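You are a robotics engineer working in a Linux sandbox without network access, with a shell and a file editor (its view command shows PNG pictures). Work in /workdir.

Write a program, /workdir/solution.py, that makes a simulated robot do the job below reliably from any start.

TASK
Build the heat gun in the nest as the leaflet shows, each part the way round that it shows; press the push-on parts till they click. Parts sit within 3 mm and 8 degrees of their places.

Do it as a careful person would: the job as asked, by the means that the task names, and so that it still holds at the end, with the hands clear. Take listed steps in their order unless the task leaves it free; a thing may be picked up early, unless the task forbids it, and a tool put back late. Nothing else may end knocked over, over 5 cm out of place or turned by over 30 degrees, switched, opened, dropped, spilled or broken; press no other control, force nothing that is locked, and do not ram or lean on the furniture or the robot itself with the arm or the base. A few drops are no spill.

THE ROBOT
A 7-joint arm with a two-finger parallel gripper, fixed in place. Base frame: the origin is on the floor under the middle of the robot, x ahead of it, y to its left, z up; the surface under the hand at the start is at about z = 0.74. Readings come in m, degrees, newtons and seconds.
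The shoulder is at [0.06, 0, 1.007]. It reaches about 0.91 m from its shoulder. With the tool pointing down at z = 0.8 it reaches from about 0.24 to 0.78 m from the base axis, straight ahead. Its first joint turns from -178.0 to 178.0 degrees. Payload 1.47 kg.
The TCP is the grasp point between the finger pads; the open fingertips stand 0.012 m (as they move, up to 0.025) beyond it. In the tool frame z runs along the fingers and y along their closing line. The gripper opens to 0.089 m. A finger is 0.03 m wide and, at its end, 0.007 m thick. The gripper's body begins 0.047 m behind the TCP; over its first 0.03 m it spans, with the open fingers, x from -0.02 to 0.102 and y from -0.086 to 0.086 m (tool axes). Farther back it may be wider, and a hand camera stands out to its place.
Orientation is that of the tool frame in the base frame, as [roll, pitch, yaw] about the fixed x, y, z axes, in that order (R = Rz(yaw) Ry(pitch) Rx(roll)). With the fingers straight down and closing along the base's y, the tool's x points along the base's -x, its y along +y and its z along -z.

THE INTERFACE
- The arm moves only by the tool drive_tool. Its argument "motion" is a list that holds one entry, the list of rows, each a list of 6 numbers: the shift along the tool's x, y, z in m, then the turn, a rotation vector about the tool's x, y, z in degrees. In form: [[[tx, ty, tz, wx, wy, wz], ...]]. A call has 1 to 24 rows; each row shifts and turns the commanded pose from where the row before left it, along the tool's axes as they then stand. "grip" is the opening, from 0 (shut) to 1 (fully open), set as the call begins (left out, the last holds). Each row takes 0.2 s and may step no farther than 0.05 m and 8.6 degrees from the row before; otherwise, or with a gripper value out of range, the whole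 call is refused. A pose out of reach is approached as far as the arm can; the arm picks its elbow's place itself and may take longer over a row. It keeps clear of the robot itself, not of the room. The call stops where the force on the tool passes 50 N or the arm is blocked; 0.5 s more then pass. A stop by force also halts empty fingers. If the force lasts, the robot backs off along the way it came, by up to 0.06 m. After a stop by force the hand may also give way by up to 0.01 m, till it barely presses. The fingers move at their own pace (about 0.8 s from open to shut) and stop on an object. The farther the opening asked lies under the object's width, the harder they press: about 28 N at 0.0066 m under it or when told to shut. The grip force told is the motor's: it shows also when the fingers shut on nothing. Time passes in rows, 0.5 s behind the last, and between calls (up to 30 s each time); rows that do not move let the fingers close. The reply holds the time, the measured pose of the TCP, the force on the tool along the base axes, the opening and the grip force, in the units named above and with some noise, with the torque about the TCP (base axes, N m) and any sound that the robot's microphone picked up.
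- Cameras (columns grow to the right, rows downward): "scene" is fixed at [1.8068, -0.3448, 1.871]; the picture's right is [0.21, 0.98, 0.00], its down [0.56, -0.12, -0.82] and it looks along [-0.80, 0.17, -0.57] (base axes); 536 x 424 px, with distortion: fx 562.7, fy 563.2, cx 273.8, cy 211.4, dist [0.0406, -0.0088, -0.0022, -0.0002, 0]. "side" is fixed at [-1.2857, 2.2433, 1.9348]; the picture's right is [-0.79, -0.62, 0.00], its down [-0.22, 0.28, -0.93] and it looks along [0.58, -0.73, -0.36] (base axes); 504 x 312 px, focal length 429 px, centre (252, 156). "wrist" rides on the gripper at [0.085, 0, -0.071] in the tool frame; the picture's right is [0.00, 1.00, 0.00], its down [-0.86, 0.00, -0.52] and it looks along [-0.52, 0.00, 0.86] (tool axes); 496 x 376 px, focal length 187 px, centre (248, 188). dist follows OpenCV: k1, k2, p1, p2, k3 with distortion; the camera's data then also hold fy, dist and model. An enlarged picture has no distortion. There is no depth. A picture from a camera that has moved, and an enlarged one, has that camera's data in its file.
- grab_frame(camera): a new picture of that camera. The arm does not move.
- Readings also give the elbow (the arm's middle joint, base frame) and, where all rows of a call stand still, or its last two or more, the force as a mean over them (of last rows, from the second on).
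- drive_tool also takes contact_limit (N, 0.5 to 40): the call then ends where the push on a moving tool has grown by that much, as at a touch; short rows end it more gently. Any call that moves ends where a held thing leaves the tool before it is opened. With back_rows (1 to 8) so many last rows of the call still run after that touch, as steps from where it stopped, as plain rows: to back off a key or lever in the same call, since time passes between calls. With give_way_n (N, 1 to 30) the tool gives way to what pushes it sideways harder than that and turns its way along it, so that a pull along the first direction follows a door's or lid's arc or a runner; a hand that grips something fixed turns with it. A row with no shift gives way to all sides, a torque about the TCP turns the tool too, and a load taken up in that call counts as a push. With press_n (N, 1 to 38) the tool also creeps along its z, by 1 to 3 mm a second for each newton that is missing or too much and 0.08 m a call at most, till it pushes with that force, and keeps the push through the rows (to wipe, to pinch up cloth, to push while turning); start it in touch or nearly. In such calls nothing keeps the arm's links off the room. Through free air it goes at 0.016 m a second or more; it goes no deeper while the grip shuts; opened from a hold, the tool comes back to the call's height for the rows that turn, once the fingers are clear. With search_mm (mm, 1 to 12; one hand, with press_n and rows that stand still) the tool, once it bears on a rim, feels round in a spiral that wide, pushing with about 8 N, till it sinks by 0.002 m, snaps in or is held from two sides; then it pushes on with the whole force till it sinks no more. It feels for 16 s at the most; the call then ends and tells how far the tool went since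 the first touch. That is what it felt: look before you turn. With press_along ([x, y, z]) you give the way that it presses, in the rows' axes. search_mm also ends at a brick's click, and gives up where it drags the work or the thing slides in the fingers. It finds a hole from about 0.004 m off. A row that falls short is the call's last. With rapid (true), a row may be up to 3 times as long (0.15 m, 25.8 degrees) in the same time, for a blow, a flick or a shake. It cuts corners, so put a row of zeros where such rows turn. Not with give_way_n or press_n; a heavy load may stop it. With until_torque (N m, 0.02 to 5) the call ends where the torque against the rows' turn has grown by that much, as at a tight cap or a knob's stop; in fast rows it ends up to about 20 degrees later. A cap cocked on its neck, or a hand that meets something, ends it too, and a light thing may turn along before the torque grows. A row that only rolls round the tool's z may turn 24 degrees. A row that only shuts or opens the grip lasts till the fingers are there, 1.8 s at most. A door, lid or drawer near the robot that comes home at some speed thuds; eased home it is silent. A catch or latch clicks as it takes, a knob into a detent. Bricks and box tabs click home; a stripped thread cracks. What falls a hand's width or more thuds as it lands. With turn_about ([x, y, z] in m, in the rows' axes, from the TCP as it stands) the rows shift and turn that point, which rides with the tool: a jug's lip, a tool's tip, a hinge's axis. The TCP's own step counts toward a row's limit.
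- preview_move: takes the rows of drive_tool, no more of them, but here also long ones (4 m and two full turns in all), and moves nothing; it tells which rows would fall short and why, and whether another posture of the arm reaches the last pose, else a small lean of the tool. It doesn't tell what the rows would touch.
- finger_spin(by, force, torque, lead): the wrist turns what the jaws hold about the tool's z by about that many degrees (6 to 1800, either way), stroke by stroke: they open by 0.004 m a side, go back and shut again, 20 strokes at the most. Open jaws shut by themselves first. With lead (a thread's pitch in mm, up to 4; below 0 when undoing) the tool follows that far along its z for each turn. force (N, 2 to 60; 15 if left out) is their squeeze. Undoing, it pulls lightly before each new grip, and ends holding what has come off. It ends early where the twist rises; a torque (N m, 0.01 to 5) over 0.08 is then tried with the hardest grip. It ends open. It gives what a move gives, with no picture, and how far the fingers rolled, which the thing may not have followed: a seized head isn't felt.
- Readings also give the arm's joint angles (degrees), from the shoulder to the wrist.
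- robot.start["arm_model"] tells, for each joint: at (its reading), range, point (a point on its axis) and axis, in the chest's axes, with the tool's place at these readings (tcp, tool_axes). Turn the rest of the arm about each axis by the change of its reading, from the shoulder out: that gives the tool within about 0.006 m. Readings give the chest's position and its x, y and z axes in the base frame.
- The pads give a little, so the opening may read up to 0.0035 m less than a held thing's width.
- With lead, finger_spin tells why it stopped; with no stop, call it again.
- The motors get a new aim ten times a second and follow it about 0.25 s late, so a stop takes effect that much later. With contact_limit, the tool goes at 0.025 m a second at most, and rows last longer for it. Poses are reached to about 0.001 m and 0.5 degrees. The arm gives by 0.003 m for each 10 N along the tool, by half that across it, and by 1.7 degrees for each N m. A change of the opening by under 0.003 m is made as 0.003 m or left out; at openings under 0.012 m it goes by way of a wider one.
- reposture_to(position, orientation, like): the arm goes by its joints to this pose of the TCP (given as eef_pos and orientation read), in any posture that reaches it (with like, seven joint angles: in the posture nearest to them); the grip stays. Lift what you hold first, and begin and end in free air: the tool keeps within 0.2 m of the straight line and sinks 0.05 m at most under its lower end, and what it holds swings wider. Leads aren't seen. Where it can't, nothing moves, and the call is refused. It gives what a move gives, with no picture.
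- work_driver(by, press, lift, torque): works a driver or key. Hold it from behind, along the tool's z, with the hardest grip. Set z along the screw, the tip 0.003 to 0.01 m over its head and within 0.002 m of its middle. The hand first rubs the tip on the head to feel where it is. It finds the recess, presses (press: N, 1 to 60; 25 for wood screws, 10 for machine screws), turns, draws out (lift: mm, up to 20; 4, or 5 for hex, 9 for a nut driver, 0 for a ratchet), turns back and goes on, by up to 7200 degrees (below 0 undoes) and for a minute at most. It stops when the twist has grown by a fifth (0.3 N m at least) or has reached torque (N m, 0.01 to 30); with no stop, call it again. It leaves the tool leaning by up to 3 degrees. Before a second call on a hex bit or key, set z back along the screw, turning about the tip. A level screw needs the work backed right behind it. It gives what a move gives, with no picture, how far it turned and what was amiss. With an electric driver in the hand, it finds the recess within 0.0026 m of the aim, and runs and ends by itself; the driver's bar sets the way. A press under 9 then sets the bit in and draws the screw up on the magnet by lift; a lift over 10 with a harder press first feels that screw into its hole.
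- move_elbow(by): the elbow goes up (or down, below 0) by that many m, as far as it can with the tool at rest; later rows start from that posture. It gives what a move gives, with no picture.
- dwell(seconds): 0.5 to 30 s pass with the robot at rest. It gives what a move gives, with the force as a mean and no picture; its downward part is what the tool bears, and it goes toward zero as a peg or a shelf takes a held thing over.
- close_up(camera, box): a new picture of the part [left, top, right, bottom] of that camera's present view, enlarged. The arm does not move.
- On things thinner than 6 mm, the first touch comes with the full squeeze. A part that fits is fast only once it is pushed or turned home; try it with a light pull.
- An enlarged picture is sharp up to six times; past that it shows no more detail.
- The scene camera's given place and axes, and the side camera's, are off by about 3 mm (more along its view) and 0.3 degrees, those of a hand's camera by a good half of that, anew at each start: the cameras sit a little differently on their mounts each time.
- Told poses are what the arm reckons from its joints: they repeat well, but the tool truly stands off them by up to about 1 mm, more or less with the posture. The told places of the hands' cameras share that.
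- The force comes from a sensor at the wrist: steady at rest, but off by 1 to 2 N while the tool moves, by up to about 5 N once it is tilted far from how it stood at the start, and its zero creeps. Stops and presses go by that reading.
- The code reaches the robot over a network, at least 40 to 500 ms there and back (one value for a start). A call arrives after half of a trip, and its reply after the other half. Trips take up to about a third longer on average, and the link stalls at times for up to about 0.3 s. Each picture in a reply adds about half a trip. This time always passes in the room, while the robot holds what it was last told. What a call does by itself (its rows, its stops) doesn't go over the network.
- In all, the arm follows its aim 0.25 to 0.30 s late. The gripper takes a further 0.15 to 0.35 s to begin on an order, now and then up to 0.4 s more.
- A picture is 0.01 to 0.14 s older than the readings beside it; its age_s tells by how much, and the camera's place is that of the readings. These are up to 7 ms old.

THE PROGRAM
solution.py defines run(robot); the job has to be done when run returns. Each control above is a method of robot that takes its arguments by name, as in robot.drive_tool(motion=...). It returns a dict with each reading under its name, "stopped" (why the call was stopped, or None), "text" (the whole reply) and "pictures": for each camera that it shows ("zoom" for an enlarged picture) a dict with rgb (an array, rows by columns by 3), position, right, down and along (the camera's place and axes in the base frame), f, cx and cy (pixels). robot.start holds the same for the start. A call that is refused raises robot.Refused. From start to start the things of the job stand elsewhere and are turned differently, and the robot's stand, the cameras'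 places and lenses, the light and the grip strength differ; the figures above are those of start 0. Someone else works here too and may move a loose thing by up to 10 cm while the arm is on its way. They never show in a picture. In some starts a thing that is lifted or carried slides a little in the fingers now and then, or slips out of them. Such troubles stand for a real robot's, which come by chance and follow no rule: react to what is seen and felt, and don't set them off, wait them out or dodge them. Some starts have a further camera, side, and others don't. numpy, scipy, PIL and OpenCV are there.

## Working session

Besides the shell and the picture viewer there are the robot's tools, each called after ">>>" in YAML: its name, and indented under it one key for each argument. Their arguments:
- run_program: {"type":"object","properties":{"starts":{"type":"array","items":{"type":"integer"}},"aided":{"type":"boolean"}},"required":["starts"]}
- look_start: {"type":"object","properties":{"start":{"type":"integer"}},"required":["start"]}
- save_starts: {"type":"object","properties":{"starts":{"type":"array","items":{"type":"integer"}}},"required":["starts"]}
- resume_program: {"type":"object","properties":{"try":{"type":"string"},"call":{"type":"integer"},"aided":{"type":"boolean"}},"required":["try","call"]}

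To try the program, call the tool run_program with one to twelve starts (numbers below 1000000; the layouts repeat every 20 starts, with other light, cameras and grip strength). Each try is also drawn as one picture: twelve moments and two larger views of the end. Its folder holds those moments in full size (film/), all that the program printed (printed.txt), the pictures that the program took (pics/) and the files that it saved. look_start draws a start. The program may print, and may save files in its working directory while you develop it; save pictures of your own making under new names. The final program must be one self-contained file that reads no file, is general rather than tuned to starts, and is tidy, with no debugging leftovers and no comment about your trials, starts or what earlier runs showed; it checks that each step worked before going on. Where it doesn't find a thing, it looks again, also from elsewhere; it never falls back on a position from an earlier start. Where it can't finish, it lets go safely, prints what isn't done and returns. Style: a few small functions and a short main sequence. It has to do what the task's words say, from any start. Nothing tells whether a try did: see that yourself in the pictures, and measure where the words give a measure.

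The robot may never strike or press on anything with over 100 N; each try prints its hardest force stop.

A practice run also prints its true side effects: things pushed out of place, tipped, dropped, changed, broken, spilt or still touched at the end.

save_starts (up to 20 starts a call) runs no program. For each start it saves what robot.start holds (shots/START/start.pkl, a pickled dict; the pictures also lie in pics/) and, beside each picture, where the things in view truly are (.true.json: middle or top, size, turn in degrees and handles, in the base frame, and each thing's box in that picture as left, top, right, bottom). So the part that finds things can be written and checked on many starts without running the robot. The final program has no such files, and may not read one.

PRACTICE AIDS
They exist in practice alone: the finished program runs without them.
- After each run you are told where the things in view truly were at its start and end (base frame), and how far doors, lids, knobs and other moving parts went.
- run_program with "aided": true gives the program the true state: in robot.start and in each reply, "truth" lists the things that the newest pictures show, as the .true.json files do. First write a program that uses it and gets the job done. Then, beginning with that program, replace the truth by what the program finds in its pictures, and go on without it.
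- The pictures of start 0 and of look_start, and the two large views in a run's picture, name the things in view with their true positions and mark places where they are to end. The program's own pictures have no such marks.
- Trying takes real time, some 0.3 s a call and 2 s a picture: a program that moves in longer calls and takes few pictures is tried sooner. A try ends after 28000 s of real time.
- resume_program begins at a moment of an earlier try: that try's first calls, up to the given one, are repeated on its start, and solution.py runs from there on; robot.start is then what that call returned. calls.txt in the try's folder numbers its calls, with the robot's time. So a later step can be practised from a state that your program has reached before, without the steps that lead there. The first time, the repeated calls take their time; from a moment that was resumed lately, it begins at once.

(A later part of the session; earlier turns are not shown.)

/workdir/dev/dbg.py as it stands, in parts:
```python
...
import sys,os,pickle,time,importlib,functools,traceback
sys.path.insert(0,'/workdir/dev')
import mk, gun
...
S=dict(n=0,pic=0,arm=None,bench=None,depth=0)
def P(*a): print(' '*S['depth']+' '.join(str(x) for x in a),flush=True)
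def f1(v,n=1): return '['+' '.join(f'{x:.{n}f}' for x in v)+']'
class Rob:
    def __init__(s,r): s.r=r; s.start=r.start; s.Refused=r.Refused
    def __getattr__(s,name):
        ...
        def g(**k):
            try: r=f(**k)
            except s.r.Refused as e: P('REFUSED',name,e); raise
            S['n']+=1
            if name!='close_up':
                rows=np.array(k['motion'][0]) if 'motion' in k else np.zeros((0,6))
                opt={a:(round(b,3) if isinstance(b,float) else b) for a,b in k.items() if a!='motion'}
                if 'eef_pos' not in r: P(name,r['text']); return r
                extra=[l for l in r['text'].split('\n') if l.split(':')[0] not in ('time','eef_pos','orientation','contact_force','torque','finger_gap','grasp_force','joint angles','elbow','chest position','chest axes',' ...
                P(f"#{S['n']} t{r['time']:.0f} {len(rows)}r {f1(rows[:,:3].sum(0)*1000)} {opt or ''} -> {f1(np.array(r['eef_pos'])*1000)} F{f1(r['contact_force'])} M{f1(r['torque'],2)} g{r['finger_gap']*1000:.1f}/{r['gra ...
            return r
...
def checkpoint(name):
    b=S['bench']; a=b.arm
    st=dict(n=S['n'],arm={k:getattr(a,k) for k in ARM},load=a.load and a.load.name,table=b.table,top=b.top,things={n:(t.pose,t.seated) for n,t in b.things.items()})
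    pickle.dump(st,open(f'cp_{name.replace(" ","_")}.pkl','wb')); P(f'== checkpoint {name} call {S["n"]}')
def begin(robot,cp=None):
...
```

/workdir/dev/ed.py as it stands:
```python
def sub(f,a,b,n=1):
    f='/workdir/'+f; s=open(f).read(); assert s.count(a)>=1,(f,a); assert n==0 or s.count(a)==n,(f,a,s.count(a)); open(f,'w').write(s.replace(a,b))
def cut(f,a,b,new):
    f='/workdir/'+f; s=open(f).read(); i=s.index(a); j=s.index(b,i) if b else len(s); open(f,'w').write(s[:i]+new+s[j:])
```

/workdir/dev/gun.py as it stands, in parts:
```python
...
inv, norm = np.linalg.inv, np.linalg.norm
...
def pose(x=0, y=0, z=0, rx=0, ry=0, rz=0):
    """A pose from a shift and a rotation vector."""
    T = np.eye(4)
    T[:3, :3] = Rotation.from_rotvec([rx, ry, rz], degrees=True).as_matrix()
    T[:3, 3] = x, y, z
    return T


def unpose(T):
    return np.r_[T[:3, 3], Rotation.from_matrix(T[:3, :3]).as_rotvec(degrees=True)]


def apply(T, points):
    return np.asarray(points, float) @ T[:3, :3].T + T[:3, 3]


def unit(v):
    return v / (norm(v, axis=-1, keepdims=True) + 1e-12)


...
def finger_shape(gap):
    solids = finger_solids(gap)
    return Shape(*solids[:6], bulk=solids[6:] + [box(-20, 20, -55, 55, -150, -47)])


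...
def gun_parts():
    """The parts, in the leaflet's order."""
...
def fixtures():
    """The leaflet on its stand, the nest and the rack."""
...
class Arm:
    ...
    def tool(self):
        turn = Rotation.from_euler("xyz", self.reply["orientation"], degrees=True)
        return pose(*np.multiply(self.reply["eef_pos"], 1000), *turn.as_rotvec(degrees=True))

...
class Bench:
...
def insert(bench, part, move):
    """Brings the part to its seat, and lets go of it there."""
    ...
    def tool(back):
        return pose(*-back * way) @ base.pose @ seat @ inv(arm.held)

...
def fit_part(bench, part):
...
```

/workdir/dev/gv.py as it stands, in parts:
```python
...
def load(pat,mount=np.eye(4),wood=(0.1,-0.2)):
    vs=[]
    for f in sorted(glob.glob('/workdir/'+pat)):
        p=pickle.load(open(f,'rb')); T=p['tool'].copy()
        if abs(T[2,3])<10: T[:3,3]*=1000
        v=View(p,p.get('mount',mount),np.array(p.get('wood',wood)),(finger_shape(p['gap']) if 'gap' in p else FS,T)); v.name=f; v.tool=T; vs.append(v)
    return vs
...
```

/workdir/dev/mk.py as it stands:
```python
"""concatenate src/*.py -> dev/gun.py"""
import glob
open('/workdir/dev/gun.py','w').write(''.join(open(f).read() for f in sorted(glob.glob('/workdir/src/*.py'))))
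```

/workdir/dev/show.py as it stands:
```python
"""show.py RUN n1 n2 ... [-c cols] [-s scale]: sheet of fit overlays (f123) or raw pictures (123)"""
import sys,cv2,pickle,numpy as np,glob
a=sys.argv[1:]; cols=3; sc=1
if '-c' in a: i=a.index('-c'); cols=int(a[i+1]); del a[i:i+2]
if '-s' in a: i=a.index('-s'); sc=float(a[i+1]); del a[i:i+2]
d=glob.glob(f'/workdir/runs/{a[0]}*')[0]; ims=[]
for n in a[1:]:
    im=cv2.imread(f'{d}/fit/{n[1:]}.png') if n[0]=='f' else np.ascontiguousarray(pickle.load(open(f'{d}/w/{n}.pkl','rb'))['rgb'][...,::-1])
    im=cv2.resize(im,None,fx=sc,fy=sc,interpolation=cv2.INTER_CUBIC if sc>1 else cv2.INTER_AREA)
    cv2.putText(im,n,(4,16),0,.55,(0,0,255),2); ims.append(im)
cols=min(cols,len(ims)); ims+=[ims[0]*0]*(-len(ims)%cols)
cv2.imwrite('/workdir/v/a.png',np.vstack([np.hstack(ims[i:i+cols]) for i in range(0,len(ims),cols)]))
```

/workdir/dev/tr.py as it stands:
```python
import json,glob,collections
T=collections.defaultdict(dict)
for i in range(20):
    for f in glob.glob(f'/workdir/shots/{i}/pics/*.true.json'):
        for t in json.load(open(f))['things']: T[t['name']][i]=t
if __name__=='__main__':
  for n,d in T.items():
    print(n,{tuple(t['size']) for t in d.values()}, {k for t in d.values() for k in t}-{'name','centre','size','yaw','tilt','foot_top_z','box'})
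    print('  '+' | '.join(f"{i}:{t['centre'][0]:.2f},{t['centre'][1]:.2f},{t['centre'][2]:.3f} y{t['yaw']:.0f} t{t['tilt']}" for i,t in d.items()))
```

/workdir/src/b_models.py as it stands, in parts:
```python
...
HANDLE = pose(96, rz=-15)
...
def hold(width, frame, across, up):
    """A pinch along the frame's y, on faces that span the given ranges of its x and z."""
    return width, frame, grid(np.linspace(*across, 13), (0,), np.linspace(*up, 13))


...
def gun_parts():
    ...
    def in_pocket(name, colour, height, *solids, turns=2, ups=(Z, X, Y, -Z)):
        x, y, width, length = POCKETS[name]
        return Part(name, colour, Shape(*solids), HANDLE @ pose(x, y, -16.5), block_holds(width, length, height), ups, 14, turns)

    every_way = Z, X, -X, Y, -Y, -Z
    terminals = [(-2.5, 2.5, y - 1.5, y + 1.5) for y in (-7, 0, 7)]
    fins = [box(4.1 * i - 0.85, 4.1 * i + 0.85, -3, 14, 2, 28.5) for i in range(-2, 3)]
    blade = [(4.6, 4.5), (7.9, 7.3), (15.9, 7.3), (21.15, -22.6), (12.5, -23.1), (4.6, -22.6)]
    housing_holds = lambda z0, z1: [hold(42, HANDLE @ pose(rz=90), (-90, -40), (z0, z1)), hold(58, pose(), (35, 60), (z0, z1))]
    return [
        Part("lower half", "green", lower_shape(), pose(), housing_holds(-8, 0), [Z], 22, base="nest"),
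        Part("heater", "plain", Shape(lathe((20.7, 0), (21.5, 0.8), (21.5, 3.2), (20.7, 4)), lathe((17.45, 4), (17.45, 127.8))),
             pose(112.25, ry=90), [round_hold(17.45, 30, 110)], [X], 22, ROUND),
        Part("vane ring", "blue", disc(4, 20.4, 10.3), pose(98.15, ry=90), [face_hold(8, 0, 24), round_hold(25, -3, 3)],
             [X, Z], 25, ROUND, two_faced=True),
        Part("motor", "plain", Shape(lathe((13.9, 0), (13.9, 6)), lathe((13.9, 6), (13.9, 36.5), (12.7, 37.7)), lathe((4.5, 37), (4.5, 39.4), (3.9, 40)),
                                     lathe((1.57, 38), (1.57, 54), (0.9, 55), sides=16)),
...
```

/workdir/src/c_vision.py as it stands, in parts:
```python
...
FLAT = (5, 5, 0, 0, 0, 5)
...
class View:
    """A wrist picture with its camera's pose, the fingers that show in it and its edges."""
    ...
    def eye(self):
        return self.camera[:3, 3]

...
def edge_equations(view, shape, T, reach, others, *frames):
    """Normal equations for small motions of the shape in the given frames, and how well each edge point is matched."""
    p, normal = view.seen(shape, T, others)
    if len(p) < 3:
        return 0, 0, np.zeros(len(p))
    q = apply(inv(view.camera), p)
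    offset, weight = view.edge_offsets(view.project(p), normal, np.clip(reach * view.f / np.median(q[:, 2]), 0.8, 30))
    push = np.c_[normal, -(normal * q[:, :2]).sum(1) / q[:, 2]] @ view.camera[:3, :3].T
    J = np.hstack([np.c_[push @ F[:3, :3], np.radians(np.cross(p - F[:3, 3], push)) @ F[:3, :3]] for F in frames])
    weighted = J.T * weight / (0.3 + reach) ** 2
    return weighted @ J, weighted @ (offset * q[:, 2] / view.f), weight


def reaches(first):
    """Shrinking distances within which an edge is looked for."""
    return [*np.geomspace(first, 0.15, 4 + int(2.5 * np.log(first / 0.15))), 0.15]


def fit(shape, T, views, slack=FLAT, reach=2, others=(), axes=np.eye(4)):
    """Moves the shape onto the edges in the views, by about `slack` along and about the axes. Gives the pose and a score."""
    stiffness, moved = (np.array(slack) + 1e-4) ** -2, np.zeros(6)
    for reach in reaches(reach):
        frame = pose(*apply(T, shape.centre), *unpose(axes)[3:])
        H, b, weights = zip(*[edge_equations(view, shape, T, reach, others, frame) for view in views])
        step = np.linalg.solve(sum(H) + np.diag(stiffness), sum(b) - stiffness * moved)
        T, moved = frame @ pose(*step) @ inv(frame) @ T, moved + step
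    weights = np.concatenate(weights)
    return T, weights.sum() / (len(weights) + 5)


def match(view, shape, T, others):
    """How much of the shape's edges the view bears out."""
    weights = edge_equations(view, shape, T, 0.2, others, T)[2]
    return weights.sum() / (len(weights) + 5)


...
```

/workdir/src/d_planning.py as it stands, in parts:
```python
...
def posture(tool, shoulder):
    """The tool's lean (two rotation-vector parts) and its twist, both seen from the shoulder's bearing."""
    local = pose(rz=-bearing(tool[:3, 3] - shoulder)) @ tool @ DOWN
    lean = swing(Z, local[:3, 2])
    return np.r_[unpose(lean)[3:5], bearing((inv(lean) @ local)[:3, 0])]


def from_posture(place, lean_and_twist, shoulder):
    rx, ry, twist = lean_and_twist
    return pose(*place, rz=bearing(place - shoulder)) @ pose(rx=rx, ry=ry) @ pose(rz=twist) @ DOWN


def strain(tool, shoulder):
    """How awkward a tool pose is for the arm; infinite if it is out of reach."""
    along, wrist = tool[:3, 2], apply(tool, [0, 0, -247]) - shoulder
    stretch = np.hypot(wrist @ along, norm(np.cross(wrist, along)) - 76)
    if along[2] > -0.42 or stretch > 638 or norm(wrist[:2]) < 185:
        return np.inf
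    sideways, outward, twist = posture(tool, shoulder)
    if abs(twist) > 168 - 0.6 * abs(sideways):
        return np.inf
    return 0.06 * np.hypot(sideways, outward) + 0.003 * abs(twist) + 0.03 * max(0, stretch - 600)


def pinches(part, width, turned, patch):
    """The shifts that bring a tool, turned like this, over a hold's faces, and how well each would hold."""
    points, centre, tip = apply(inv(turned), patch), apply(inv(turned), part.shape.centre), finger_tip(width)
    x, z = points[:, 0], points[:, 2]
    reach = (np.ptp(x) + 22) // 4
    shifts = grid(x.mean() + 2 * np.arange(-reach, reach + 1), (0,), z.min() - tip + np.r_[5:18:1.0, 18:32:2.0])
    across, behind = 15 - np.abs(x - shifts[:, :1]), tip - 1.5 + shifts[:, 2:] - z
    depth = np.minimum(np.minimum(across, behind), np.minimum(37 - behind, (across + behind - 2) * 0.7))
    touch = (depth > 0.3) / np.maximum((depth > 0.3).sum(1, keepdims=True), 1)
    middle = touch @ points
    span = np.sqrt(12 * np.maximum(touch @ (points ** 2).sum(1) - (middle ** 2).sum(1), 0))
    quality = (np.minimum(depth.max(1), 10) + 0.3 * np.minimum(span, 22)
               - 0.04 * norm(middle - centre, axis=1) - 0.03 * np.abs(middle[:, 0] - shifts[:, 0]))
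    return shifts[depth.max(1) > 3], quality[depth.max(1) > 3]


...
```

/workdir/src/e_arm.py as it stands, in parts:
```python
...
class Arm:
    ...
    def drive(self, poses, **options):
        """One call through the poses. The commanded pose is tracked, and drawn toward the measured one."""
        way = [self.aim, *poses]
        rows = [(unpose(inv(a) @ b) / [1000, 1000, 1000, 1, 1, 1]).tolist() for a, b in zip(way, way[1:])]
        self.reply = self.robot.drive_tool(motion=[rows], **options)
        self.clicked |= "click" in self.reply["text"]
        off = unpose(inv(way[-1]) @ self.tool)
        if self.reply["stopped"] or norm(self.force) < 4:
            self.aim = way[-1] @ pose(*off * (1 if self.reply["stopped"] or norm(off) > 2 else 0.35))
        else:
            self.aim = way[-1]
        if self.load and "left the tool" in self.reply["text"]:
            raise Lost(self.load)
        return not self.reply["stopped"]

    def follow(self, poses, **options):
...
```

>>> resume_program:
  try: "012_start15"
  call: 82

```text
start 15: the program ran to its end; ended at 227 s after 18 calls; force stops 0; side effects: none; picture: runs/016_start15/film.png
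truly, at the start (base frame, m): lower housing half middle [0.37, -0.13, 0.758], turned -93.0 degrees; air grille middle [0.555, -0.334, 0.774], turned 12.0 degrees; vane ring middle [0.563, -0.377, 0.774], turned 9.0 degrees; heater cartridge middle [0.616, -0.305, 0.772], turned 5.0 degrees; fan motor middle [0.343, -0.266, 0.767], turned -7.0 degrees; ceramic cutout middle [0.599, 0.228, 0.754], turned 179.0 degrees; trigger switch middle [0.33, 0.31, 0.754], turned -125.0 degrees; speed board middle [0.475, 0.606, 0.754], turned 124.0 degrees; block capacitor middle [0.27, 0.413, 0.754], turned -151.0 degrees; mains inlet middle [0.377, 0.391, 0.755], turned 164.0 degrees; trigger middle [0.421, 0.518, 0.751], turned -115.0 degrees; fan wheel middle [0.611, 0.082, 0.748], turned 76.0 degrees; upper housing half middle [0.595, 0.421, 0.759], turned 86.0 degrees; heat shield middle [0.542, -0.268, 0.778], turned -79.0 degrees; spot nozzle middle [0.651, -0.136, 0.755], turned 109.0 degrees; grip pad middle [0.435, -0.367, 0.745], turned -111.0 degrees
truly, at the end (base frame, m): lower housing half middle [0.37, -0.13, 0.758], turned -93.0 degrees; air grille middle [0.555, -0.334, 0.774], turned 12.0 degrees; vane ring middle [0.563, -0.377, 0.774], turned 9.0 degrees; fan motor middle [0.343, -0.266, 0.767], turned -7.0 degrees; ceramic cutout middle [0.599, 0.228, 0.754], turned 179.0 degrees; trigger switch middle [0.33, 0.31, 0.754], turned -125.0 degrees; speed board middle [0.475, 0.606, 0.754], turned 124.0 degrees; block capacitor middle [0.27, 0.413, 0.754], turned -151.0 degrees; mains inlet middle [0.377, 0.391, 0.755], turned 164.0 degrees; trigger middle [0.421, 0.518, 0.751], turned -115.0 degrees; fan wheel middle [0.611, 0.082, 0.748], turned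 76.0 degrees; upper housing half middle [0.595, 0.421, 0.759], turned 86.0 degrees; heat shield middle [0.542, -0.268, 0.778], turned -79.0 degrees; grip pad middle [0.435, -0.367, 0.745], turned -111.0 degrees; heat knob middle [0.343, -0.327, 0.747], turned -42.0 degrees; leaflet middle [0.821, 0.081, 0.873], turned -93.0 degrees
0 1 30 [-29 8 -105] [72 26 -50 115 -9 61 118] [0.15 0.14 1.26] [-1 -1 -0 -0 -0 -0]  [0.0 -0.9 0.5]
0 1 45 [-44 11 -105] [75 36 -50 109 -15 69 123] [0.15 0.18 1.23] [-0 -1 0 0 0 -0]  [0.0 -0.7 0.7]
0 1 55 [-53 14 -105] [77 43 -51 104 -16 75 124] [0.15 0.21 1.20] [-0 -1 -0 0 0 -0]  [0.0 -0.6 0.8]
0 1 65 [-63 16 -105] [77 50 -50 100 -19 80 126] [0.15 0.23 1.17] [0 0 -0 0 -0 -0]  [0.0 -0.4 0.9]
0 -1 30 [29 -7 -105] [43 12 -41 127 48 54 60] [0.15 0.04 1.29] [-0 -0 -0 0 0 -0]  [-0.0 -0.9 -0.5]
0 -1 45 [43 -11 -105] [34 16 -39 126 63 67 45] [0.18 0.04 1.28] [-1 -1 0 0 -0 -0]  [-0.0 -0.7 -0.7]
0 -1 55 [53 -14 -105] [27 21 -38 124 70 77 38] [0.20 0.04 1.26] [0 -0 0 -0 -0 -0]  [-0.0 -0.6 -0.8]
0 -1 65 [63 -16 -105] [23 27 -37 122 76 88 32] [0.23 0.04 1.25] [0 0 0 0 0 -0]  [-0.0 -0.4 -0.9]
180 1 30 [-29 8 75] [50 19 -26 115 -21 63 -53] [0.17 0.09 1.27] [0 -1 1 -0 0 -0]  [-0.0 0.9 -0.5]
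180 1 45 [-44 11 75] [55 27 -26 108 -28 73 -47] [0.18 0.13 1.25] [-0 0 -0 0 0 0]  [-0.0 0.7 -0.7]
180 1 55 [-53 14 75] [57 34 -26 103 -31 81 -44] [0.19 0.16 1.23] [-1 0 -0 -0 -0 0]  [-0.0 0.6 -0.8]
180 1 65 [-63 16 75] [60 41 -29 98 -33 87 -44] [0.19 0.18 1.20] [-0 0 0 0 0 0]  [-0.0 0.4 -0.9]
180 -1 30 [29 -7 75] [28 10 -25 128 45 52 -118] [0.15 0.03 1.29] [-0 -0 0 0 -0 -0]  [0.0 0.9 0.5]
180 -1 45 [43 -11 75] [24 14 -28 126 60 64 -134] [0.18 0.02 1.28] [-0 1 -0 -0 -0 -0]  [0.0 0.7 0.7]
180 -1 55 [53 -14 75] [18 19 -27 124 67 74 -141] [0.20 0.02 1.27] [1 0 -0 0 0 -0]  [0.0 0.6 0.8]
180 -1 65 [63 -16 75] [13 24 -26 122 73 84 -147] [0.23 0.01 1.25] [-0 0 0 0 0 0]  [0.0 0.4 0.9]
```

```bash
cd /workdir && cat > /tmp/e.py <<'E'
import sys; sys.path.insert(0,'/workdir/dev')
from ed import *
cut('src/d_planning.py','def strain(','def pinches(','''def strain(tool, shoulder):
    """How awkward a tool pose is for the arm; infinite if it is out of reach or the wrist would flip there."""
    along, flange = tool[:3, 2], apply(tool, [0, 0, -247]) - shoulder
    out = unit(flange * [1, 1, 0])
    ahead = unit(out - (out @ along) * along)
    wrist = flange - 76 * ahead
    stretch = norm(wrist)
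    if along[2] > -0.42 or stretch > 635 or wrist @ out < 110:
        return np.inf
    pitch = np.arcsin(wrist[2] / stretch) - np.arccos((351 ** 2 + stretch ** 2 - 298 ** 2) / (2 * 351 * stretch)) - 0.22
    bend = (np.cos(pitch) * out + np.sin(pitch) * Z) @ ahead
    sideways, outward, twist = posture(tool, shoulder)
    if bend < 0.2 or abs(twist) > 168 - 0.9 * abs(sideways):
        return np.inf
    return 0.06 * np.hypot(sideways, outward) + 0.003 * abs(twist) + 0.03 * max(0, stretch - 600) + 4 * max(0, 0.45 - bend)


''')
sub('src/b_models.py','hold(42, HANDLE @ pose(rz=90), (-90, -40), (z0, z1))','hold(42, HANDLE @ pose(rz=90), (-112, -88), (z0, z1))')
E
python /tmp/e.py; cd dev; python - <<'E'
from gv import *
SH=np.array([60,0,1007.]); nest=pose(515.05,194.45,793,rz=-90.07)@pose(-4.04)
for r in (230,260,300,350,400,500,600,700,760,800,850):
    print(r,[round(strain(from_posture(np.array([r,0,760.]),(0,l,0),SH),SH),1) for l in (-60,-45,-30,-15,0,15,30,45,60)])
E
python t11.py 2>&1 | cut -c1-200
```

```text
230 [inf, inf, inf, inf, inf, np.float64(0.9), np.float64(1.8), np.float64(2.7), np.float64(3.6)]
260 [inf, inf, inf, inf, np.float64(0.3), np.float64(0.9), np.float64(1.8), np.float64(2.7), np.float64(3.6)]
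300 [inf, inf, inf, inf, np.float64(0.5), np.float64(0.9), np.float64(1.8), np.float64(2.7), np.float64(3.6)]
350 [inf, inf, inf, inf, np.float64(0.5), np.float64(0.9), np.float64(1.8), np.float64(2.7), np.float64(3.6)]
400 [inf, inf, inf, inf, np.float64(0.3), np.float64(0.9), np.float64(1.8), np.float64(2.7), np.float64(3.6)]
500 [inf, inf, inf, inf, np.float64(0.0), np.float64(0.9), np.float64(1.8), np.float64(2.7), np.float64(4.2)]
600 [inf, inf, inf, np.float64(1.8), np.float64(0.0), np.float64(0.9), np.float64(1.8), inf, inf]
700 [inf, inf, inf, np.float64(1.1), np.float64(0.0), np.float64(1.8), inf, inf, inf]
760 [inf, inf, inf, np.float64(0.9), np.float64(0.7), inf, inf, inf, inf]
800 [inf, inf, np.float64(2.8), np.float64(1.0), inf, inf, inf, inf, inf]
850 [inf, inf, np.float64(2.3), inf, inf, inf, inf, inf, inf]
1059 327
lower half  0.3 0.5s merit 12.5 w42 spread 6.0 short 0.0 tip [ 70.12 -96.59 -12.  ] H [   0. -100.] z [ 0.  0. -1.] x [0.26 0.97 0.  ] pick [-0.  0.  2.] [[-29.49 -29.49 -29.49 -29.49 -29.49]]
heater      0.2 2.5s merit 7.6 w34.9 spread 6.0 short 0.0 tip [212.25   0.    -6.  ] H [112.29  30.09] z [ 0.  0. -1.] x [1. 0. 0.] pick [ -0.   0. -48.] [[-47.35 -47.35 -47.35 -47.35 -32.4 ]]
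vane ring   0.2 9.7s merit 11.6 w8 spread 6.0 short 0.2 tip [ 98.15 -16.     9.32] H [  6.22 -14.9 ] z [ 0. -0. -1.] x [ 0.  1. -0.] pick [-0.  0. 49.] [[-0.81 -0.61 12.15 12.22 12.22]]
motor       0.2 6.5s merit 2.3 w27.8 spread 6.0 short 4.8 tip [82.16 -0.    0.77] H [-13.37  -3.58] z [ 0.87  0.   -0.5 ] x [ 0.5  -0.    0.87] pick [-3. 30.  6.] [[ 3.91  3.91  3.91 11.47 11.47]]
fan wheel   0.2 14.1s merit 9.4 w16 spread 6.0 short 0.0 tip [39. -0. 15.] H [-55.06 -14.75] z [ 0.  0. -1.] x [-0.  1.  0.] pick [-0.  0. 25.] [[-1.17 -1.17 -1.17 -1.17 -1.17]]
air grille  0.2 1.2s merit 14.2 w6 spread 6.0 short 0.0 tip [ 6.65  0.   -4.68] H [-86.31 -23.13] z [-0.  0. -1.] x [0. 1. 0.] pick [-0.  0. 45.] [[-2.14 -2.14 -2.14 -2.14 15.55]]
trigger     0.1 0.2s merit 11.1 w30.2 spread 6.0 short 1.3 tip [106.39 -75.05  -0.5 ] H [ 29.46 -69.8 ] z [ 0. -0. -1.] x [-0.97  0.26 -0.  ] pick [ 0. -0. 10.] [[0.19 0.19 0.19 0.19 0.19]]
switch      0.2 0.6s merit 12.2 w26 spread 6.0 short 1.2 tip [ 64.62 -63.03  -0.5 ] H [-14. -69.] z [ 0. -0. -1.] x [-0.97  0.26 -0.  ] pick [-0.  0.  6.] [[ 0.27  0.27  0.27  0.27 10.32]]
board       0.1 0.2s merit 9.8 w18.1 spread 6.0 short 2.0 tip [  69.02 -100.69    0.98] H [   0.   -104.25] z [-0.04 -0.17 -0.98] x [-0.25 -0.95  0.17] pick [ -4.  -9. -22.] [[ 1.19  1.19  1.19 10.31 
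cutout      0.2 1.9s merit 6.8 w24 spread 6.0 short 1.3 tip [ 86.4  -35.84  -0.5 ] H [  0.  -37.1] z [ 0.  0. -1.] x [0.26 0.97 0.  ] pick [-0.  0. 66.] [[ 0.35  0.35  8.85 10.35 14.93]]
inlet       0.2 0.3s merit 14.3 w17 spread 6.0 short 0.3 tip [  55.29 -151.94    0.5 ] H [   0.  -157.3] z [ 0. -0. -1.] x [-0.97  0.26 -0.  ] pick [ -0.   0. -67.] [[-3.78 -3.52 -3.52 -2.02 -0.52]]
capacitor   0.2 1.6s merit 5.2 w26 spread 6.0 short 1.3 tip [  57.85 -142.38   -0.5 ] H [   0.  -147.4] z [ 0.  0. -1.] x [0.26 0.97 0.  ] pick [-0.  0. 57.] [[ 0.32  0.32  0.32 12.32 13.82]]
upper half  0.2 0.5s merit 6.9 w58 spread 6.0 short 0.0 tip [43.5  0.   2. ] H [-50.71 -13.59] z [ 0.  0. -1.] x [1. 0. 0.] pick [-0.  0. 47.] [[-9.83 -9.83 -4.33 -2.83 -2.83]]
heat shield 0.1 0.4s merit 10.8 w57.0 spread 6.0 short 0.0 tip [192.75   0.   -12.  ] H [93.45 25.04] z [ 0.  0. -1.] x [1. 0. 0.] pick [ -0.   0. -50.] [[-24.33 -24.33 -24.33 -24.33  29.97]]
nozzle      0.1 0.4s merit 10.6 w39.6 spread 6.0 short 0.0 tip [237.   0. -12.] H [136.2   36.49] z [ 0.  0. -1.] x [1. 0. 0.] pick [ 18.  11. -59.] [[-30.86 -30.78 -26.88  22.63  28.12]]
knob        0.1 0.7s merit 10.7 w22 spread 6.0 short 0.0 tip [75.2 -0.  31.5] H [-20.09  -5.38] z [ 0. -0. -1.] x [-0.26  0.97 -0.  ] pick [-0.  0.  4.] [[-2.61 -2.51 -2.51 -2.51 -2.51]]
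grip pad    0.1 0.5s merit 10.3 w23 spread 6.0 short 0.0 tip [ 72.5  -87.71  23.  ] H [  0.  -90.8] z [-0. -0. -1.] x [ 0.26  0.97 -0.  ] pick [-0.  0. 23.] [[-3.66 -3.42 -2.86 -2.12 -1.63]]
```

```bash
cd /workdir && cat > /tmp/e.py <<'E'
import sys; sys.path.insert(0,'/workdir/dev')
from ed import *
sub('src/d_planning.py','wrist @ out < 110','wrist @ out < 85')
sub('src/d_planning.py','if bend < 0.2 or','if bend < 0.12 or')
sub('src/e_arm.py','''        if self.reply["stopped"] or norm(self.force) < 4:''','''        if self.reply["stopped"] or norm(self.force) < 4:''')
sub('src/e_arm.py','''        return not self.reply["stopped"]
''','''        return not self.reply["stopped"] and not ("out of reach" in self.reply["text"] and norm(off) > 3)
''')
sub('dev/dbg.py','''F{f1(r['contact_force'])} M{f1(r['torque'],2)} g''','''F{f1(r['contact_force'])} M{f1(r['torque'],2)} J{f1(r['joint angles'][2::2]+r['joint angles'][5:6],0)} g''')
E
python /tmp/e.py; python - <<'E'
import sys; sys.path.insert(0,'/workdir/dev')
import tr,numpy as np
for n,d in tr.T.items():
    r=[np.hypot(t['centre'][0],t['centre'][1]) for t in d.values()]; print(n,len(r),round(min(r),3),round(max(r),3))
E
cat > solution.py <<'E'
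import sys; sys.path.insert(0,'/workdir/dev')
from dbg import *
def run(robot):
    b=begin(robot,'012_start15/cp_survey.pkl')
    for p in b.parts[:4]:
        gun.fit_part(b,p); checkpoint(p.name)
E
```

```text
lower housing half 20 0.347 0.629
air grille 19 0.553 0.792
vane ring 19 0.57 0.813
heater cartridge 20 0.611 0.843
fan motor 20 0.295 0.864
ceramic cutout 20 0.319 0.648
trigger switch 20 0.322 0.72
speed board 20 0.33 0.77
block capacitor 20 0.294 0.78
mains inlet 20 0.379 0.753
trigger 20 0.278 0.742
fan wheel 20 0.37 0.86
upper housing half 20 0.636 0.863
heat shield 20 0.533 0.762
spot nozzle 20 0.543 0.866
grip pad 20 0.37 0.803
heat knob 1 0.57 0.57
```

>>> resume_program:
  try: "012_start15"
  call: 82

```text
start 15: the program ran to its end; ended at 385 s after 93 calls; force stops 0; side effects: none; picture: runs/017_start15/film.png
truly, at the start (base frame, m): lower housing half middle [0.37, -0.13, 0.758], turned -93.0 degrees; air grille middle [0.555, -0.334, 0.774], turned 12.0 degrees; vane ring middle [0.563, -0.377, 0.774], turned 9.0 degrees; heater cartridge middle [0.616, -0.305, 0.772], turned 5.0 degrees; fan motor middle [0.343, -0.266, 0.767], turned -7.0 degrees; ceramic cutout middle [0.599, 0.228, 0.754], turned 179.0 degrees; trigger switch middle [0.33, 0.31, 0.754], turned -125.0 degrees; speed board middle [0.475, 0.606, 0.754], turned 124.0 degrees; block capacitor middle [0.27, 0.413, 0.754], turned -151.0 degrees; mains inlet middle [0.377, 0.391, 0.755], turned 164.0 degrees; trigger middle [0.421, 0.518, 0.751], turned -115.0 degrees; fan wheel middle [0.611, 0.082, 0.748], turned 76.0 degrees; upper housing half middle [0.595, 0.421, 0.759], turned 86.0 degrees; heat shield middle [0.542, -0.268, 0.778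], turned -79.0 degrees; spot nozzle middle [0.651, -0.136, 0.755], turned 109.0 degrees; grip pad middle [0.435, -0.367, 0.745], turned -111.0 degrees
truly, at the end (base frame, m): lower housing half middle [0.444, 0.104, 0.783], turned -90.0 degrees; air grille middle [0.555, -0.333, 0.774], turned 83.0 degrees; vane ring middle [0.515, 0.1, 0.793], turned 180.0 degrees; heater cartridge middle [0.515, 0.021, 0.794], turned 179.0 degrees; fan motor middle [0.515, 0.136, 0.793], turned 0.0 degrees; ceramic cutout middle [0.599, 0.228, 0.754], turned 179.0 degrees; trigger switch middle [0.33, 0.31, 0.754], turned -125.0 degrees; speed board middle [0.475, 0.606, 0.754], turned 124.0 degrees; block capacitor middle [0.27, 0.413, 0.754], turned -151.0 degrees; mains inlet middle [0.377, 0.391, 0.755], turned 164.0 degrees; trigger middle [0.421, 0.518, 0.751], turned -115.0 degrees; fan wheel middle [0.611, 0.082, 0.748], turned 76.0 degrees; upper housing half middle [0.595, 0.421, 0.759], turned 86.0 degrees; heat shield middle [0.542, -0.267, 0.778], turned -81.0 degrees; spot nozzle middle [0.651, -0.136, 0.755], turned 109.0 degrees; grip pad middle [0.435, -0.367, 0.745], turned -111.0 degrees
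0 
     lack(gun) [-0.23 -0.19 -0.31] [0.20 -0.13 0.13]
  #158 t358 19r [28.3 -0.2 47.2] {'contact_limit': 6} -> [351.3 -275.6 769.0] F[0.2 -0.2 0.5] M[-0.02 0.00 0.00] J[-46 26 -16 75] g40.0/0 
     lack(gun) [-0.23 -0.39 0.49] [0.20 -0.13 0.13]
  #159 t360 1r [-0.0 -0.0 0.0] {'grip': 0.0} -> [351.5 -275.6 769.2] F[0.6 0.3 1.2] M[-0.02 -0.02 0.00] J[-46 26 -16 76] g27.7/28 
 > insert motor
  > sight lower half
   #160 t365 24r [-258.6 -252.2 -241.2]  -> [531.4 59.7 882.3] F[0.3 0.0 -0.4] M[0.03 -0.01 -0.03] J[-58 3 85 89] g27.7/28 
   #161 t368 9r [-104.3 17.7 -110.0]  -> [513.3 212.6 875.4] F[-0.1 0.6 -0.3] M[0.03 -0.02 -0.01] J[-61 0 115 90] g27.7/28 
      lack(gun) [0.08 0.38 -0.48] [-0.26 0.18 0.05]
   #163 t370 8r [-2.0 -1.5 87.8]  -> [515.5 137.5 829.7] F[0.5 0.5 -0.3] M[0.03 0.01 -0.09] J[-62 0 115 76] g27.7/27 
   fit lower half [162, 164] [1.43 0.36 0.65 0.21 -0.13 0.15] score 0.57 [0.58 0.55]
  > measure_hold 
   fit motor [165] [-0.45 0.05 0.27 0.30 -0.29 -0.17] score 0.69 [0.73]
  #166 t372 2r [-3.7 -0.1 3.5]  -> [515.3 135.8 824.5] F[0.3 0.5 -0.3] M[0.03 -0.01 -0.06] J[-61 0 116 75] g27.7/28 
     lack(gun) [-0.55 -0.12 -0.06] [-0.18 0.21 0.12]
  #167 t374 3r [-0.1 0.0 -0.2]  -> [514.7 136.7 824.2] F[0.3 0.5 -0.3] M[0.04 0.00 -0.06] J[-61 1 116 76] g27.7/28 
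     lack(gun) [0.25 0.61 0.05] [0.13 -0.29 -0.23]
  #168 t375 3r [0.1 -0.2 0.1]  -> [514.9 136.4 825.2] F[0.0 0.3 -0.5] M[0.02 -0.02 -0.04] J[-61 0 116 76] g27.7/28 
     lack(gun) [-0.06 0.41 -0.95] [0.13 -0.29 -0.23]
  #169 t376 3r [-0.3 -0.1 0.1]  -> [515.0 136.5 824.7] F[0.2 0.4 -0.7] M[-0.01 -0.01 -0.04] J[-61 0 116 75] g27.7/28 
     lack(gun) [0.15 0.18 -0.26] [-0.18 0.21 0.12]
  #170 t379 8r [-10.4 -0.1 6.0] {'contact_limit': 5} -> [514.9 136.6 812.5] F[0.1 0.3 -0.3] M[0.05 -0.02 -0.04] J[-60 1 116 75] g27.7/28 
     lack(gun) [0.29 0.25 0.07] [-0.17 0.21 0.17]
  > let_go 
   #171 t380 1r [-0.0 0.0 -0.0] {'grip': 0.358} -> [515.1 136.7 812.7] F[-0.1 0.7 0.3] M[0.02 -0.02 -0.02] J[-60 1 116 75] g31.1/0 
 > check_seat motor
  > sight motor
   #172 t382 8r [14.3 1.0 -94.7]  -> [514.8 212.0 872.2] F[0.1 0.3 0.1] M[0.01 -0.02 -0.04] J[-61 0 116 91] g31.1/0 
      lack(gun) [0.30 0.17 -0.08] [-0.00 -0.00 0.00]
   #174 t385 7r [24.9 -0.8 72.3]  -> [514.8 136.8 857.3] F[0.2 0.6 0.1] M[-0.02 -0.02 -0.05] J[-64 -1 114 78] g31.1/0 
   fit motor [173, 175] [0.52 -0.26 -0.50 0.62 -1.35 -0.46] score 0.55 [0.59 0.56]
motor off [ 1.06 -0.01 -0.49  0.62 -1.35 -0.46]
== checkpoint motor call 175
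```

```bash
cd /workdir && cat > /tmp/e.py <<'E'
import sys; sys.path.insert(0,'/workdir/dev')
from ed import *
sub('dev/dbg.py',"def P(*a): print(' '*S['depth']+' '.join(str(x) for x in a),flush=True)","def P(*a):\n    with open('log.txt','a') as f: f.write(' '*S['depth']+' '.join(str(x) for x in a)+'\\n')")
E
python /tmp/e.py; grep -E "fit |off|plan |left the|==|contact_limit|!!" runs/017_start15/printed.txt | cut -c1-200
```

```text
  plan lower half 0.2s merit 12.5 w42 spread 6.0 short 0.0 tip [70.1 -96.6 -12.0] z [0.00 0.00 -1.00] x [0.26 0.97 0.00] pick [-0 0 3] place [-0 0 -35]
   fit lower half [85, 87] [0.50 0.69 0.28 0.11 0.54 0.03] score 0.66 [0.69 0.63]
  #93 t209 7r [0.2 -0.2 19.3] {'contact_limit': 6} -> [344.2 -105.6 781.3] F[0.0 0.0 0.4] M[0.00 0.00 -0.01] J[-72 -38 24 32] g54.0/0 
   fit nest [96, 98] [0.24 0.07 0.12 -0.10 0.05 0.05] score 0.55 [0.48 0.73]
   fit lower half [99] [-0.24 -0.29 0.12 -0.16 0.39 -0.30] score 0.62 [0.62]
  #101 t225 17r [0.2 -0.1 24.7] {'contact_limit': 5} -> [418.3 128.5 806.4] F[-0.1 0.1 -0.1] M[0.01 0.01 -0.01] J[-40 1 34 33] g42.0/27 stopped in row 17: the force on the tool changed by as much as w
   fit lower half [104, 106] [0.18 -0.08 1.29 -0.26 0.47 -0.06] score 0.66 [0.69 0.64]
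lower half off [ 0.37  0.08  1.74 -0.26  0.47 -0.06]
== checkpoint lower half call 106
  plan heater 3.0s merit 7.5 w34.9 spread 6.0 short 0.0 tip [212.6 -0.2 -6.0] z [-0.01 -0.00 -1.00] x [1.00 -0.00 -0.01] pick [-0 0 -48] place [0 0 -88]
   fit heater [108, 110] [0.00 0.50 0.07 -0.65 0.01 0.07] score 0.70 [0.65 0.73]
  #113 t247 10r [-0.3 -0.0 28.2] {'contact_limit': 6} -> [623.0 -340.1 790.7] F[0.1 -0.5 0.3] M[0.07 0.01 0.00] J[-40 37 30 62] g45.9/0 
   fit lower half [116, 118] [-0.14 -0.34 -0.07 0.25 -0.01 0.14] score 0.50 [0.45 0.58]
   fit heater [119] [-0.38 -0.17 0.23 -0.03 0.83 0.14] score 0.59 [0.59]
  #123 t265 17r [0.6 0.1 24.6] {'contact_limit': 5} -> [515.2 -13.4 812.0] F[0.2 -0.3 -0.6] M[0.02 0.03 -0.01] J[-55 28 68 42] g34.7/28 
   fit heater [126, 128] [0.46 0.21 -0.75 -0.20 1.31 -0.54] score 0.71 [0.73 0.69]
heater off [-0.99 -0.01 -0.73 -0.2   1.31 -0.54]
== checkpoint heater call 128
  plan vane ring 35.0s merit 4.7 w8 spread 6.0 short 5.3 tip [98.4 -0.4 19.1] z [-0.01 -0.00 -1.00] x [-0.00 1.00 -0.00] pick [-0 0 48] place [0 0 -12]
   fit vane ring [131, 133] [0.16 0.16 -0.33 0.09 -0.04 0.06] score 0.67 [0.74 0.66]
  #137 t315 4r [-0.0 0.1 9.3] {'contact_limit': 6} -> [563.0 -377.2 816.7] F[0.2 -0.3 0.4] M[0.05 0.04 0.00] J[-35 28 -64 59] g19.6/0 
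   fit lower half [140, 142] [-0.12 0.04 -0.06 -0.30 -0.12 -0.08] score 0.59 [0.61 0.56]
   fit vane ring [143] [-0.21 -0.21 -0.20 -0.34 0.21 0.22] score 0.65 [0.71]
  #147 t333 15r [0.1 0.4 22.2] {'contact_limit': 5} -> [515.6 100.5 840.6] F[0.2 0.0 0.3] M[0.01 0.04 0.00] J[-30 9 5 44] g8.1/28 
   fit vane ring [150, 152] [0.45 -0.46 -0.04 -0.51 0.12 -0.72] score 0.68 [0.71 0.69]
vane ring off [ 0.45 -0.46 -0.04 -0.51  0.12 -0.72]
== checkpoint vane ring call 152
  plan motor 6.9s merit 2.3 w27.8 spread 6.0 short 4.8 tip [82.2 -0.3 1.7] z [0.86 -0.00 -0.51] x [0.51 0.00 0.86] pick [1 30 -2] place [-57 18 -107]
   fit motor [154, 156] [-0.75 0.37 1.05 0.58 0.88 -3.51] score 0.63 [0.54 0.73]
  #158 t358 19r [28.3 -0.2 47.2] {'contact_limit': 6} -> [351.3 -275.6 769.0] F[0.2 -0.2 0.5] M[-0.02 0.00 0.00] J[-46 26 -16 75] g40.0/0 
   fit lower half [162, 164] [1.43 0.36 0.65 0.21 -0.13 0.15] score 0.57 [0.58 0.55]
   fit motor [165] [-0.45 0.05 0.27 0.30 -0.29 -0.17] score 0.69 [0.73]
  #170 t379 8r [-10.4 -0.1 6.0] {'contact_limit': 5} -> [514.9 136.6 812.5] F[0.1 0.3 -0.3] M[0.05 -0.02 -0.04] J[-60 1 116 75] g27.7/28 
   fit motor [173, 175] [0.52 -0.26 -0.50 0.62 -1.35 -0.46] score 0.55 [0.59 0.56]
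motor off [ 1.06 -0.01 -0.49  0.62 -1.35 -0.46]
== checkpoint motor call 175
```

```bash
cd /workdir
cat > /tmp/e.py <<'E'
import sys; sys.path.insert(0,'/workdir/dev')
from ed import *
cut('src/c_vision.py','def fit(','def match(','''def fit(shape, T, views, slack=FLAT, reach=2, others=(), axes=np.eye(4)):
    """Moves the shape onto the edges in the views, by about `slack` along and about the axes. Gives the pose and a score."""
    stiffness, moved = (np.array(slack) + 1e-4) ** -2, np.zeros(6)
    for reach in reaches(reach):
        frame = pose(*apply(T, shape.centre), *unpose(axes)[3:])
        H, b, weights = np.diag(stiffness), -stiffness * moved, []
        for view in views:
            dH, db, weight = edge_equations(view, shape, T, reach, others, frame)
            depth = np.r_[0.008 * apply(inv(frame), view.eye), 0, 0, 0]
            trust = inv(np.eye(6) + dH @ (np.outer(depth, depth) + np.diag([0.1] * 3 + [5 / shape.radius] * 3) ** 2))
            H, b, weights = H + trust @ dH, b + trust @ db, np.r_[weights, weight]
        step = np.linalg.solve(H, b)
        T, moved = frame @ pose(*step) @ inv(frame) @ T, moved + step
    return T, weights.sum() / (len(weights) + 5)


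''')
sub('src/c_vision.py','''        return 0, 0, np.zeros(len(p))''','''        return np.zeros((6 * len(frames),) * 2), np.zeros(6 * len(frames)), np.zeros(len(p))''')
E
python /tmp/e.py; cat dev/gv.py; cat > dev/t14.py <<'E'
from gv import *
import re,sys
run=sys.argv[1]; things={t.name:t for t in [*fixtures(),*gun_parts()]}
def ld(n):
    d=pickle.load(open(f'/workdir/runs/{run}/w/{n}.pkl','rb')); c=d['camera']
    v=View(dict(rgb=d['rgb'],f=d['f'],cx=d['centre'][0]+.5,cy=d['centre'][1]+.5,right=c[:3,0],down=c[:3,1],along=c[:3,2],position=c[:3,3]/1000),pose(),d['wood'],(finger_shape(round(d['gap'],1)),d['tool'])); v.d=d; return v
for l in open(f'/workdir/runs/{run}/printed.txt'):
    m=re.match(r'\s*fit (.*?) (\[.*?\])',l)
    if not m: continue
    th=things[m[1]]; vs=[ld(n) for n in eval(m[2])]; d=vs[-1].d; N=d['poses']['nest']
    others=[(things[n].shape,T) for n,T in d['poses'].items() if T is not None]
    if d['load']==m[1]:
        T0=d['tool']@d['held']; ax=d['tool']; T,s=fit(th.shape,T0,vs,(0.5,0.2,0.5,0.5,2,0.5),1.5,others,ax); tag='hand'
    elif norm(d['poses'][m[1]][:3,3]-(N@th.seat)[:3,3])<5:
        T0=N@th.seat; ax=N; T,s=fit(th.shape,T0,vs,(1,1,1,1,1,1),2,others,ax); tag='seat'
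    else:
        T0=d['poses'][m[1]]; ax=np.eye(4); T,s=fit(th.shape,T0,vs,(3,3,1,.5,.5,5),2,others,ax); tag='table'
    F=pose(*apply(T0,th.shape.centre),*unpose(ax)[3:]); print(tag,m[1],m[2],unpose(inv(F)@T@inv(T0)@F),round(s,2))
E
cd dev && python t14.py 017_start15
```

```text
import mk
from gun import *
import pickle,glob,time,tr
np.set_printoptions(precision=2,suppress=True,linewidth=170)
M15=pose(-.1,.22,2.43,.14,-.05,.04)
FS=finger_shape(88.8)
def load(pat,mount=np.eye(4),wood=(0.1,-0.2)):
    vs=[]
    for f in sorted(glob.glob('/workdir/'+pat)):
        p=pickle.load(open(f,'rb')); T=p['tool'].copy()
        if abs(T[2,3])<10: T[:3,3]*=1000
        v=View(p,p.get('mount',mount),np.array(p.get('wood',wood)),(finger_shape(p['gap']) if 'gap' in p else FS,T)); v.name=f; v.tool=T; vs.append(v)
    return vs
def draw(v,items,sc=1,others=(),gamma=1):
    im=cv2.resize(np.ascontiguousarray(v.rgb[...,::-1]),None,fx=sc,fy=sc,interpolation=cv2.INTER_CUBIC)
    if gamma!=1: im=(255*(im/255.)**gamma).astype('uint8')
    for s,T in items:
        if T is None: continue
        p,n=v.seen(s,T,others)
        if len(p)<3: continue
        o,w=v.edge_offsets(v.project(p),n,max(.8,.15*v.f/norm(v.eye-p.mean(0))))
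        for u,ww in zip(v.project(p),w):
            cv2.circle(im,tuple((((u+.5)*sc-.5)*16).astype(int)),12,(255,255,0) if ww>.4 else (255,0,255),-1,cv2.LINE_AA,4)
    return im
def sheet(ims,n,out='/workdir/v/a.png'):
    ims=list(ims); ims+=[ims[0]*0]*(-len(ims)%n)
    cv2.imwrite(out,np.vstack([np.hstack(ims[i:i+n]) for i in range(0,len(ims),n)]))
NAMES={'lower half':'lower housing half','heater':'heater cartridge','motor':'fan motor','switch':'trigger switch','board':'speed board','cutout':'ceramic cutout','inlet':'mains inlet','capacitor':'block capacitor','upper half':'upper housing half','nozzle':'spot nozzle','knob':'heat knob'}
WOOD={0:(.07,-.16),2:(.075,-.11),5:(.12,-.2),13:(.11,-.2),19:(.135,-.28),6:(.093,-.2)}
table lower half [85, 87] [0.65 0.66 0.6  0.28 0.46 0.06] 0.66
seat nest [96, 98] [ 0.03  0.19 -0.31 -0.02 -0.01  0.08] 0.43
hand lower half [99] [-0.25 -0.18 -0.05 -0.12  0.19 -0.29] 0.61
seat lower half [104, 106] [ 0.27  0.06  1.38 -0.03  0.39 -0.05] 0.67
table heater [108, 110] [ 0.03  0.43  0.13 -0.47 -0.1   0.07] 0.69
seat lower half [116, 118] [ 0.14 -0.34  1.15 -0.04  0.26  0.04] 0.45
hand heater [119] [-0.4  -0.11 -0.48 -0.06 -0.19  0.11] 0.61
seat heater [126, 128] [-0.52 -0.09  0.09 -0.14  1.9   0.28] 0.71
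table vane ring [131, 133] [ 0.13  0.15 -0.42  0.08 -0.03  0.09] 0.68
seat lower half [140, 142] [-0.18 -0.67  0.45 -0.21  0.33 -0.04] 0.56
hand vane ring [143] [-0.26 -0.07 -0.15 -0.04  0.3  -0.06] 0.62
seat vane ring [150, 152] [0.05 0.04 0.08 0.07 0.21 0.49] 0.68
table motor [154, 156] [-0.52  0.25  1.05  0.18  0.16 -2.37] 0.59
seat lower half [162, 164] [ 1.71 -0.22  1.    0.26  0.18  0.2 ] 0.56
hand motor [165] [-0.18  0.02  0.05  0.28 -0.17 -0.15] 0.63
seat motor [173, 175] [ 1.7   0.22  1.31 -0.02  1.29 -0.42] 0.54
```

```bash
cd /workdir && python dev/show.py 017 f126 f128 f175 -c 3 -s 1; grep -h -m1 -A14 '"name": "heater' shots/15/pics/*.true.json | tr -d ' \n' | cut -c1-400
```

```text
{"time_s":0.0,"things":[{"name":"lowerhousinghalf","centre":[0.37,-0.13,0.758],"size":[0.189,0.199,0.036],"yaw":-93.0,"tilt":0,"foot_top_z":[0.74,0.776],"box":[276,162,338,203]},{"name":"airgrille","centre":[0.555,-0.334,0.774],"size":[0.05,0.05,0.006],"yaw":12.0,"tilt":90,"foot_top_z":[0.749,0.799]},{"name":"vanering","centre":[0.563,-0.377,0.774],"size":[0.05,0.05,0.008],"yaw":9.0,"tilt":90,"foo
```

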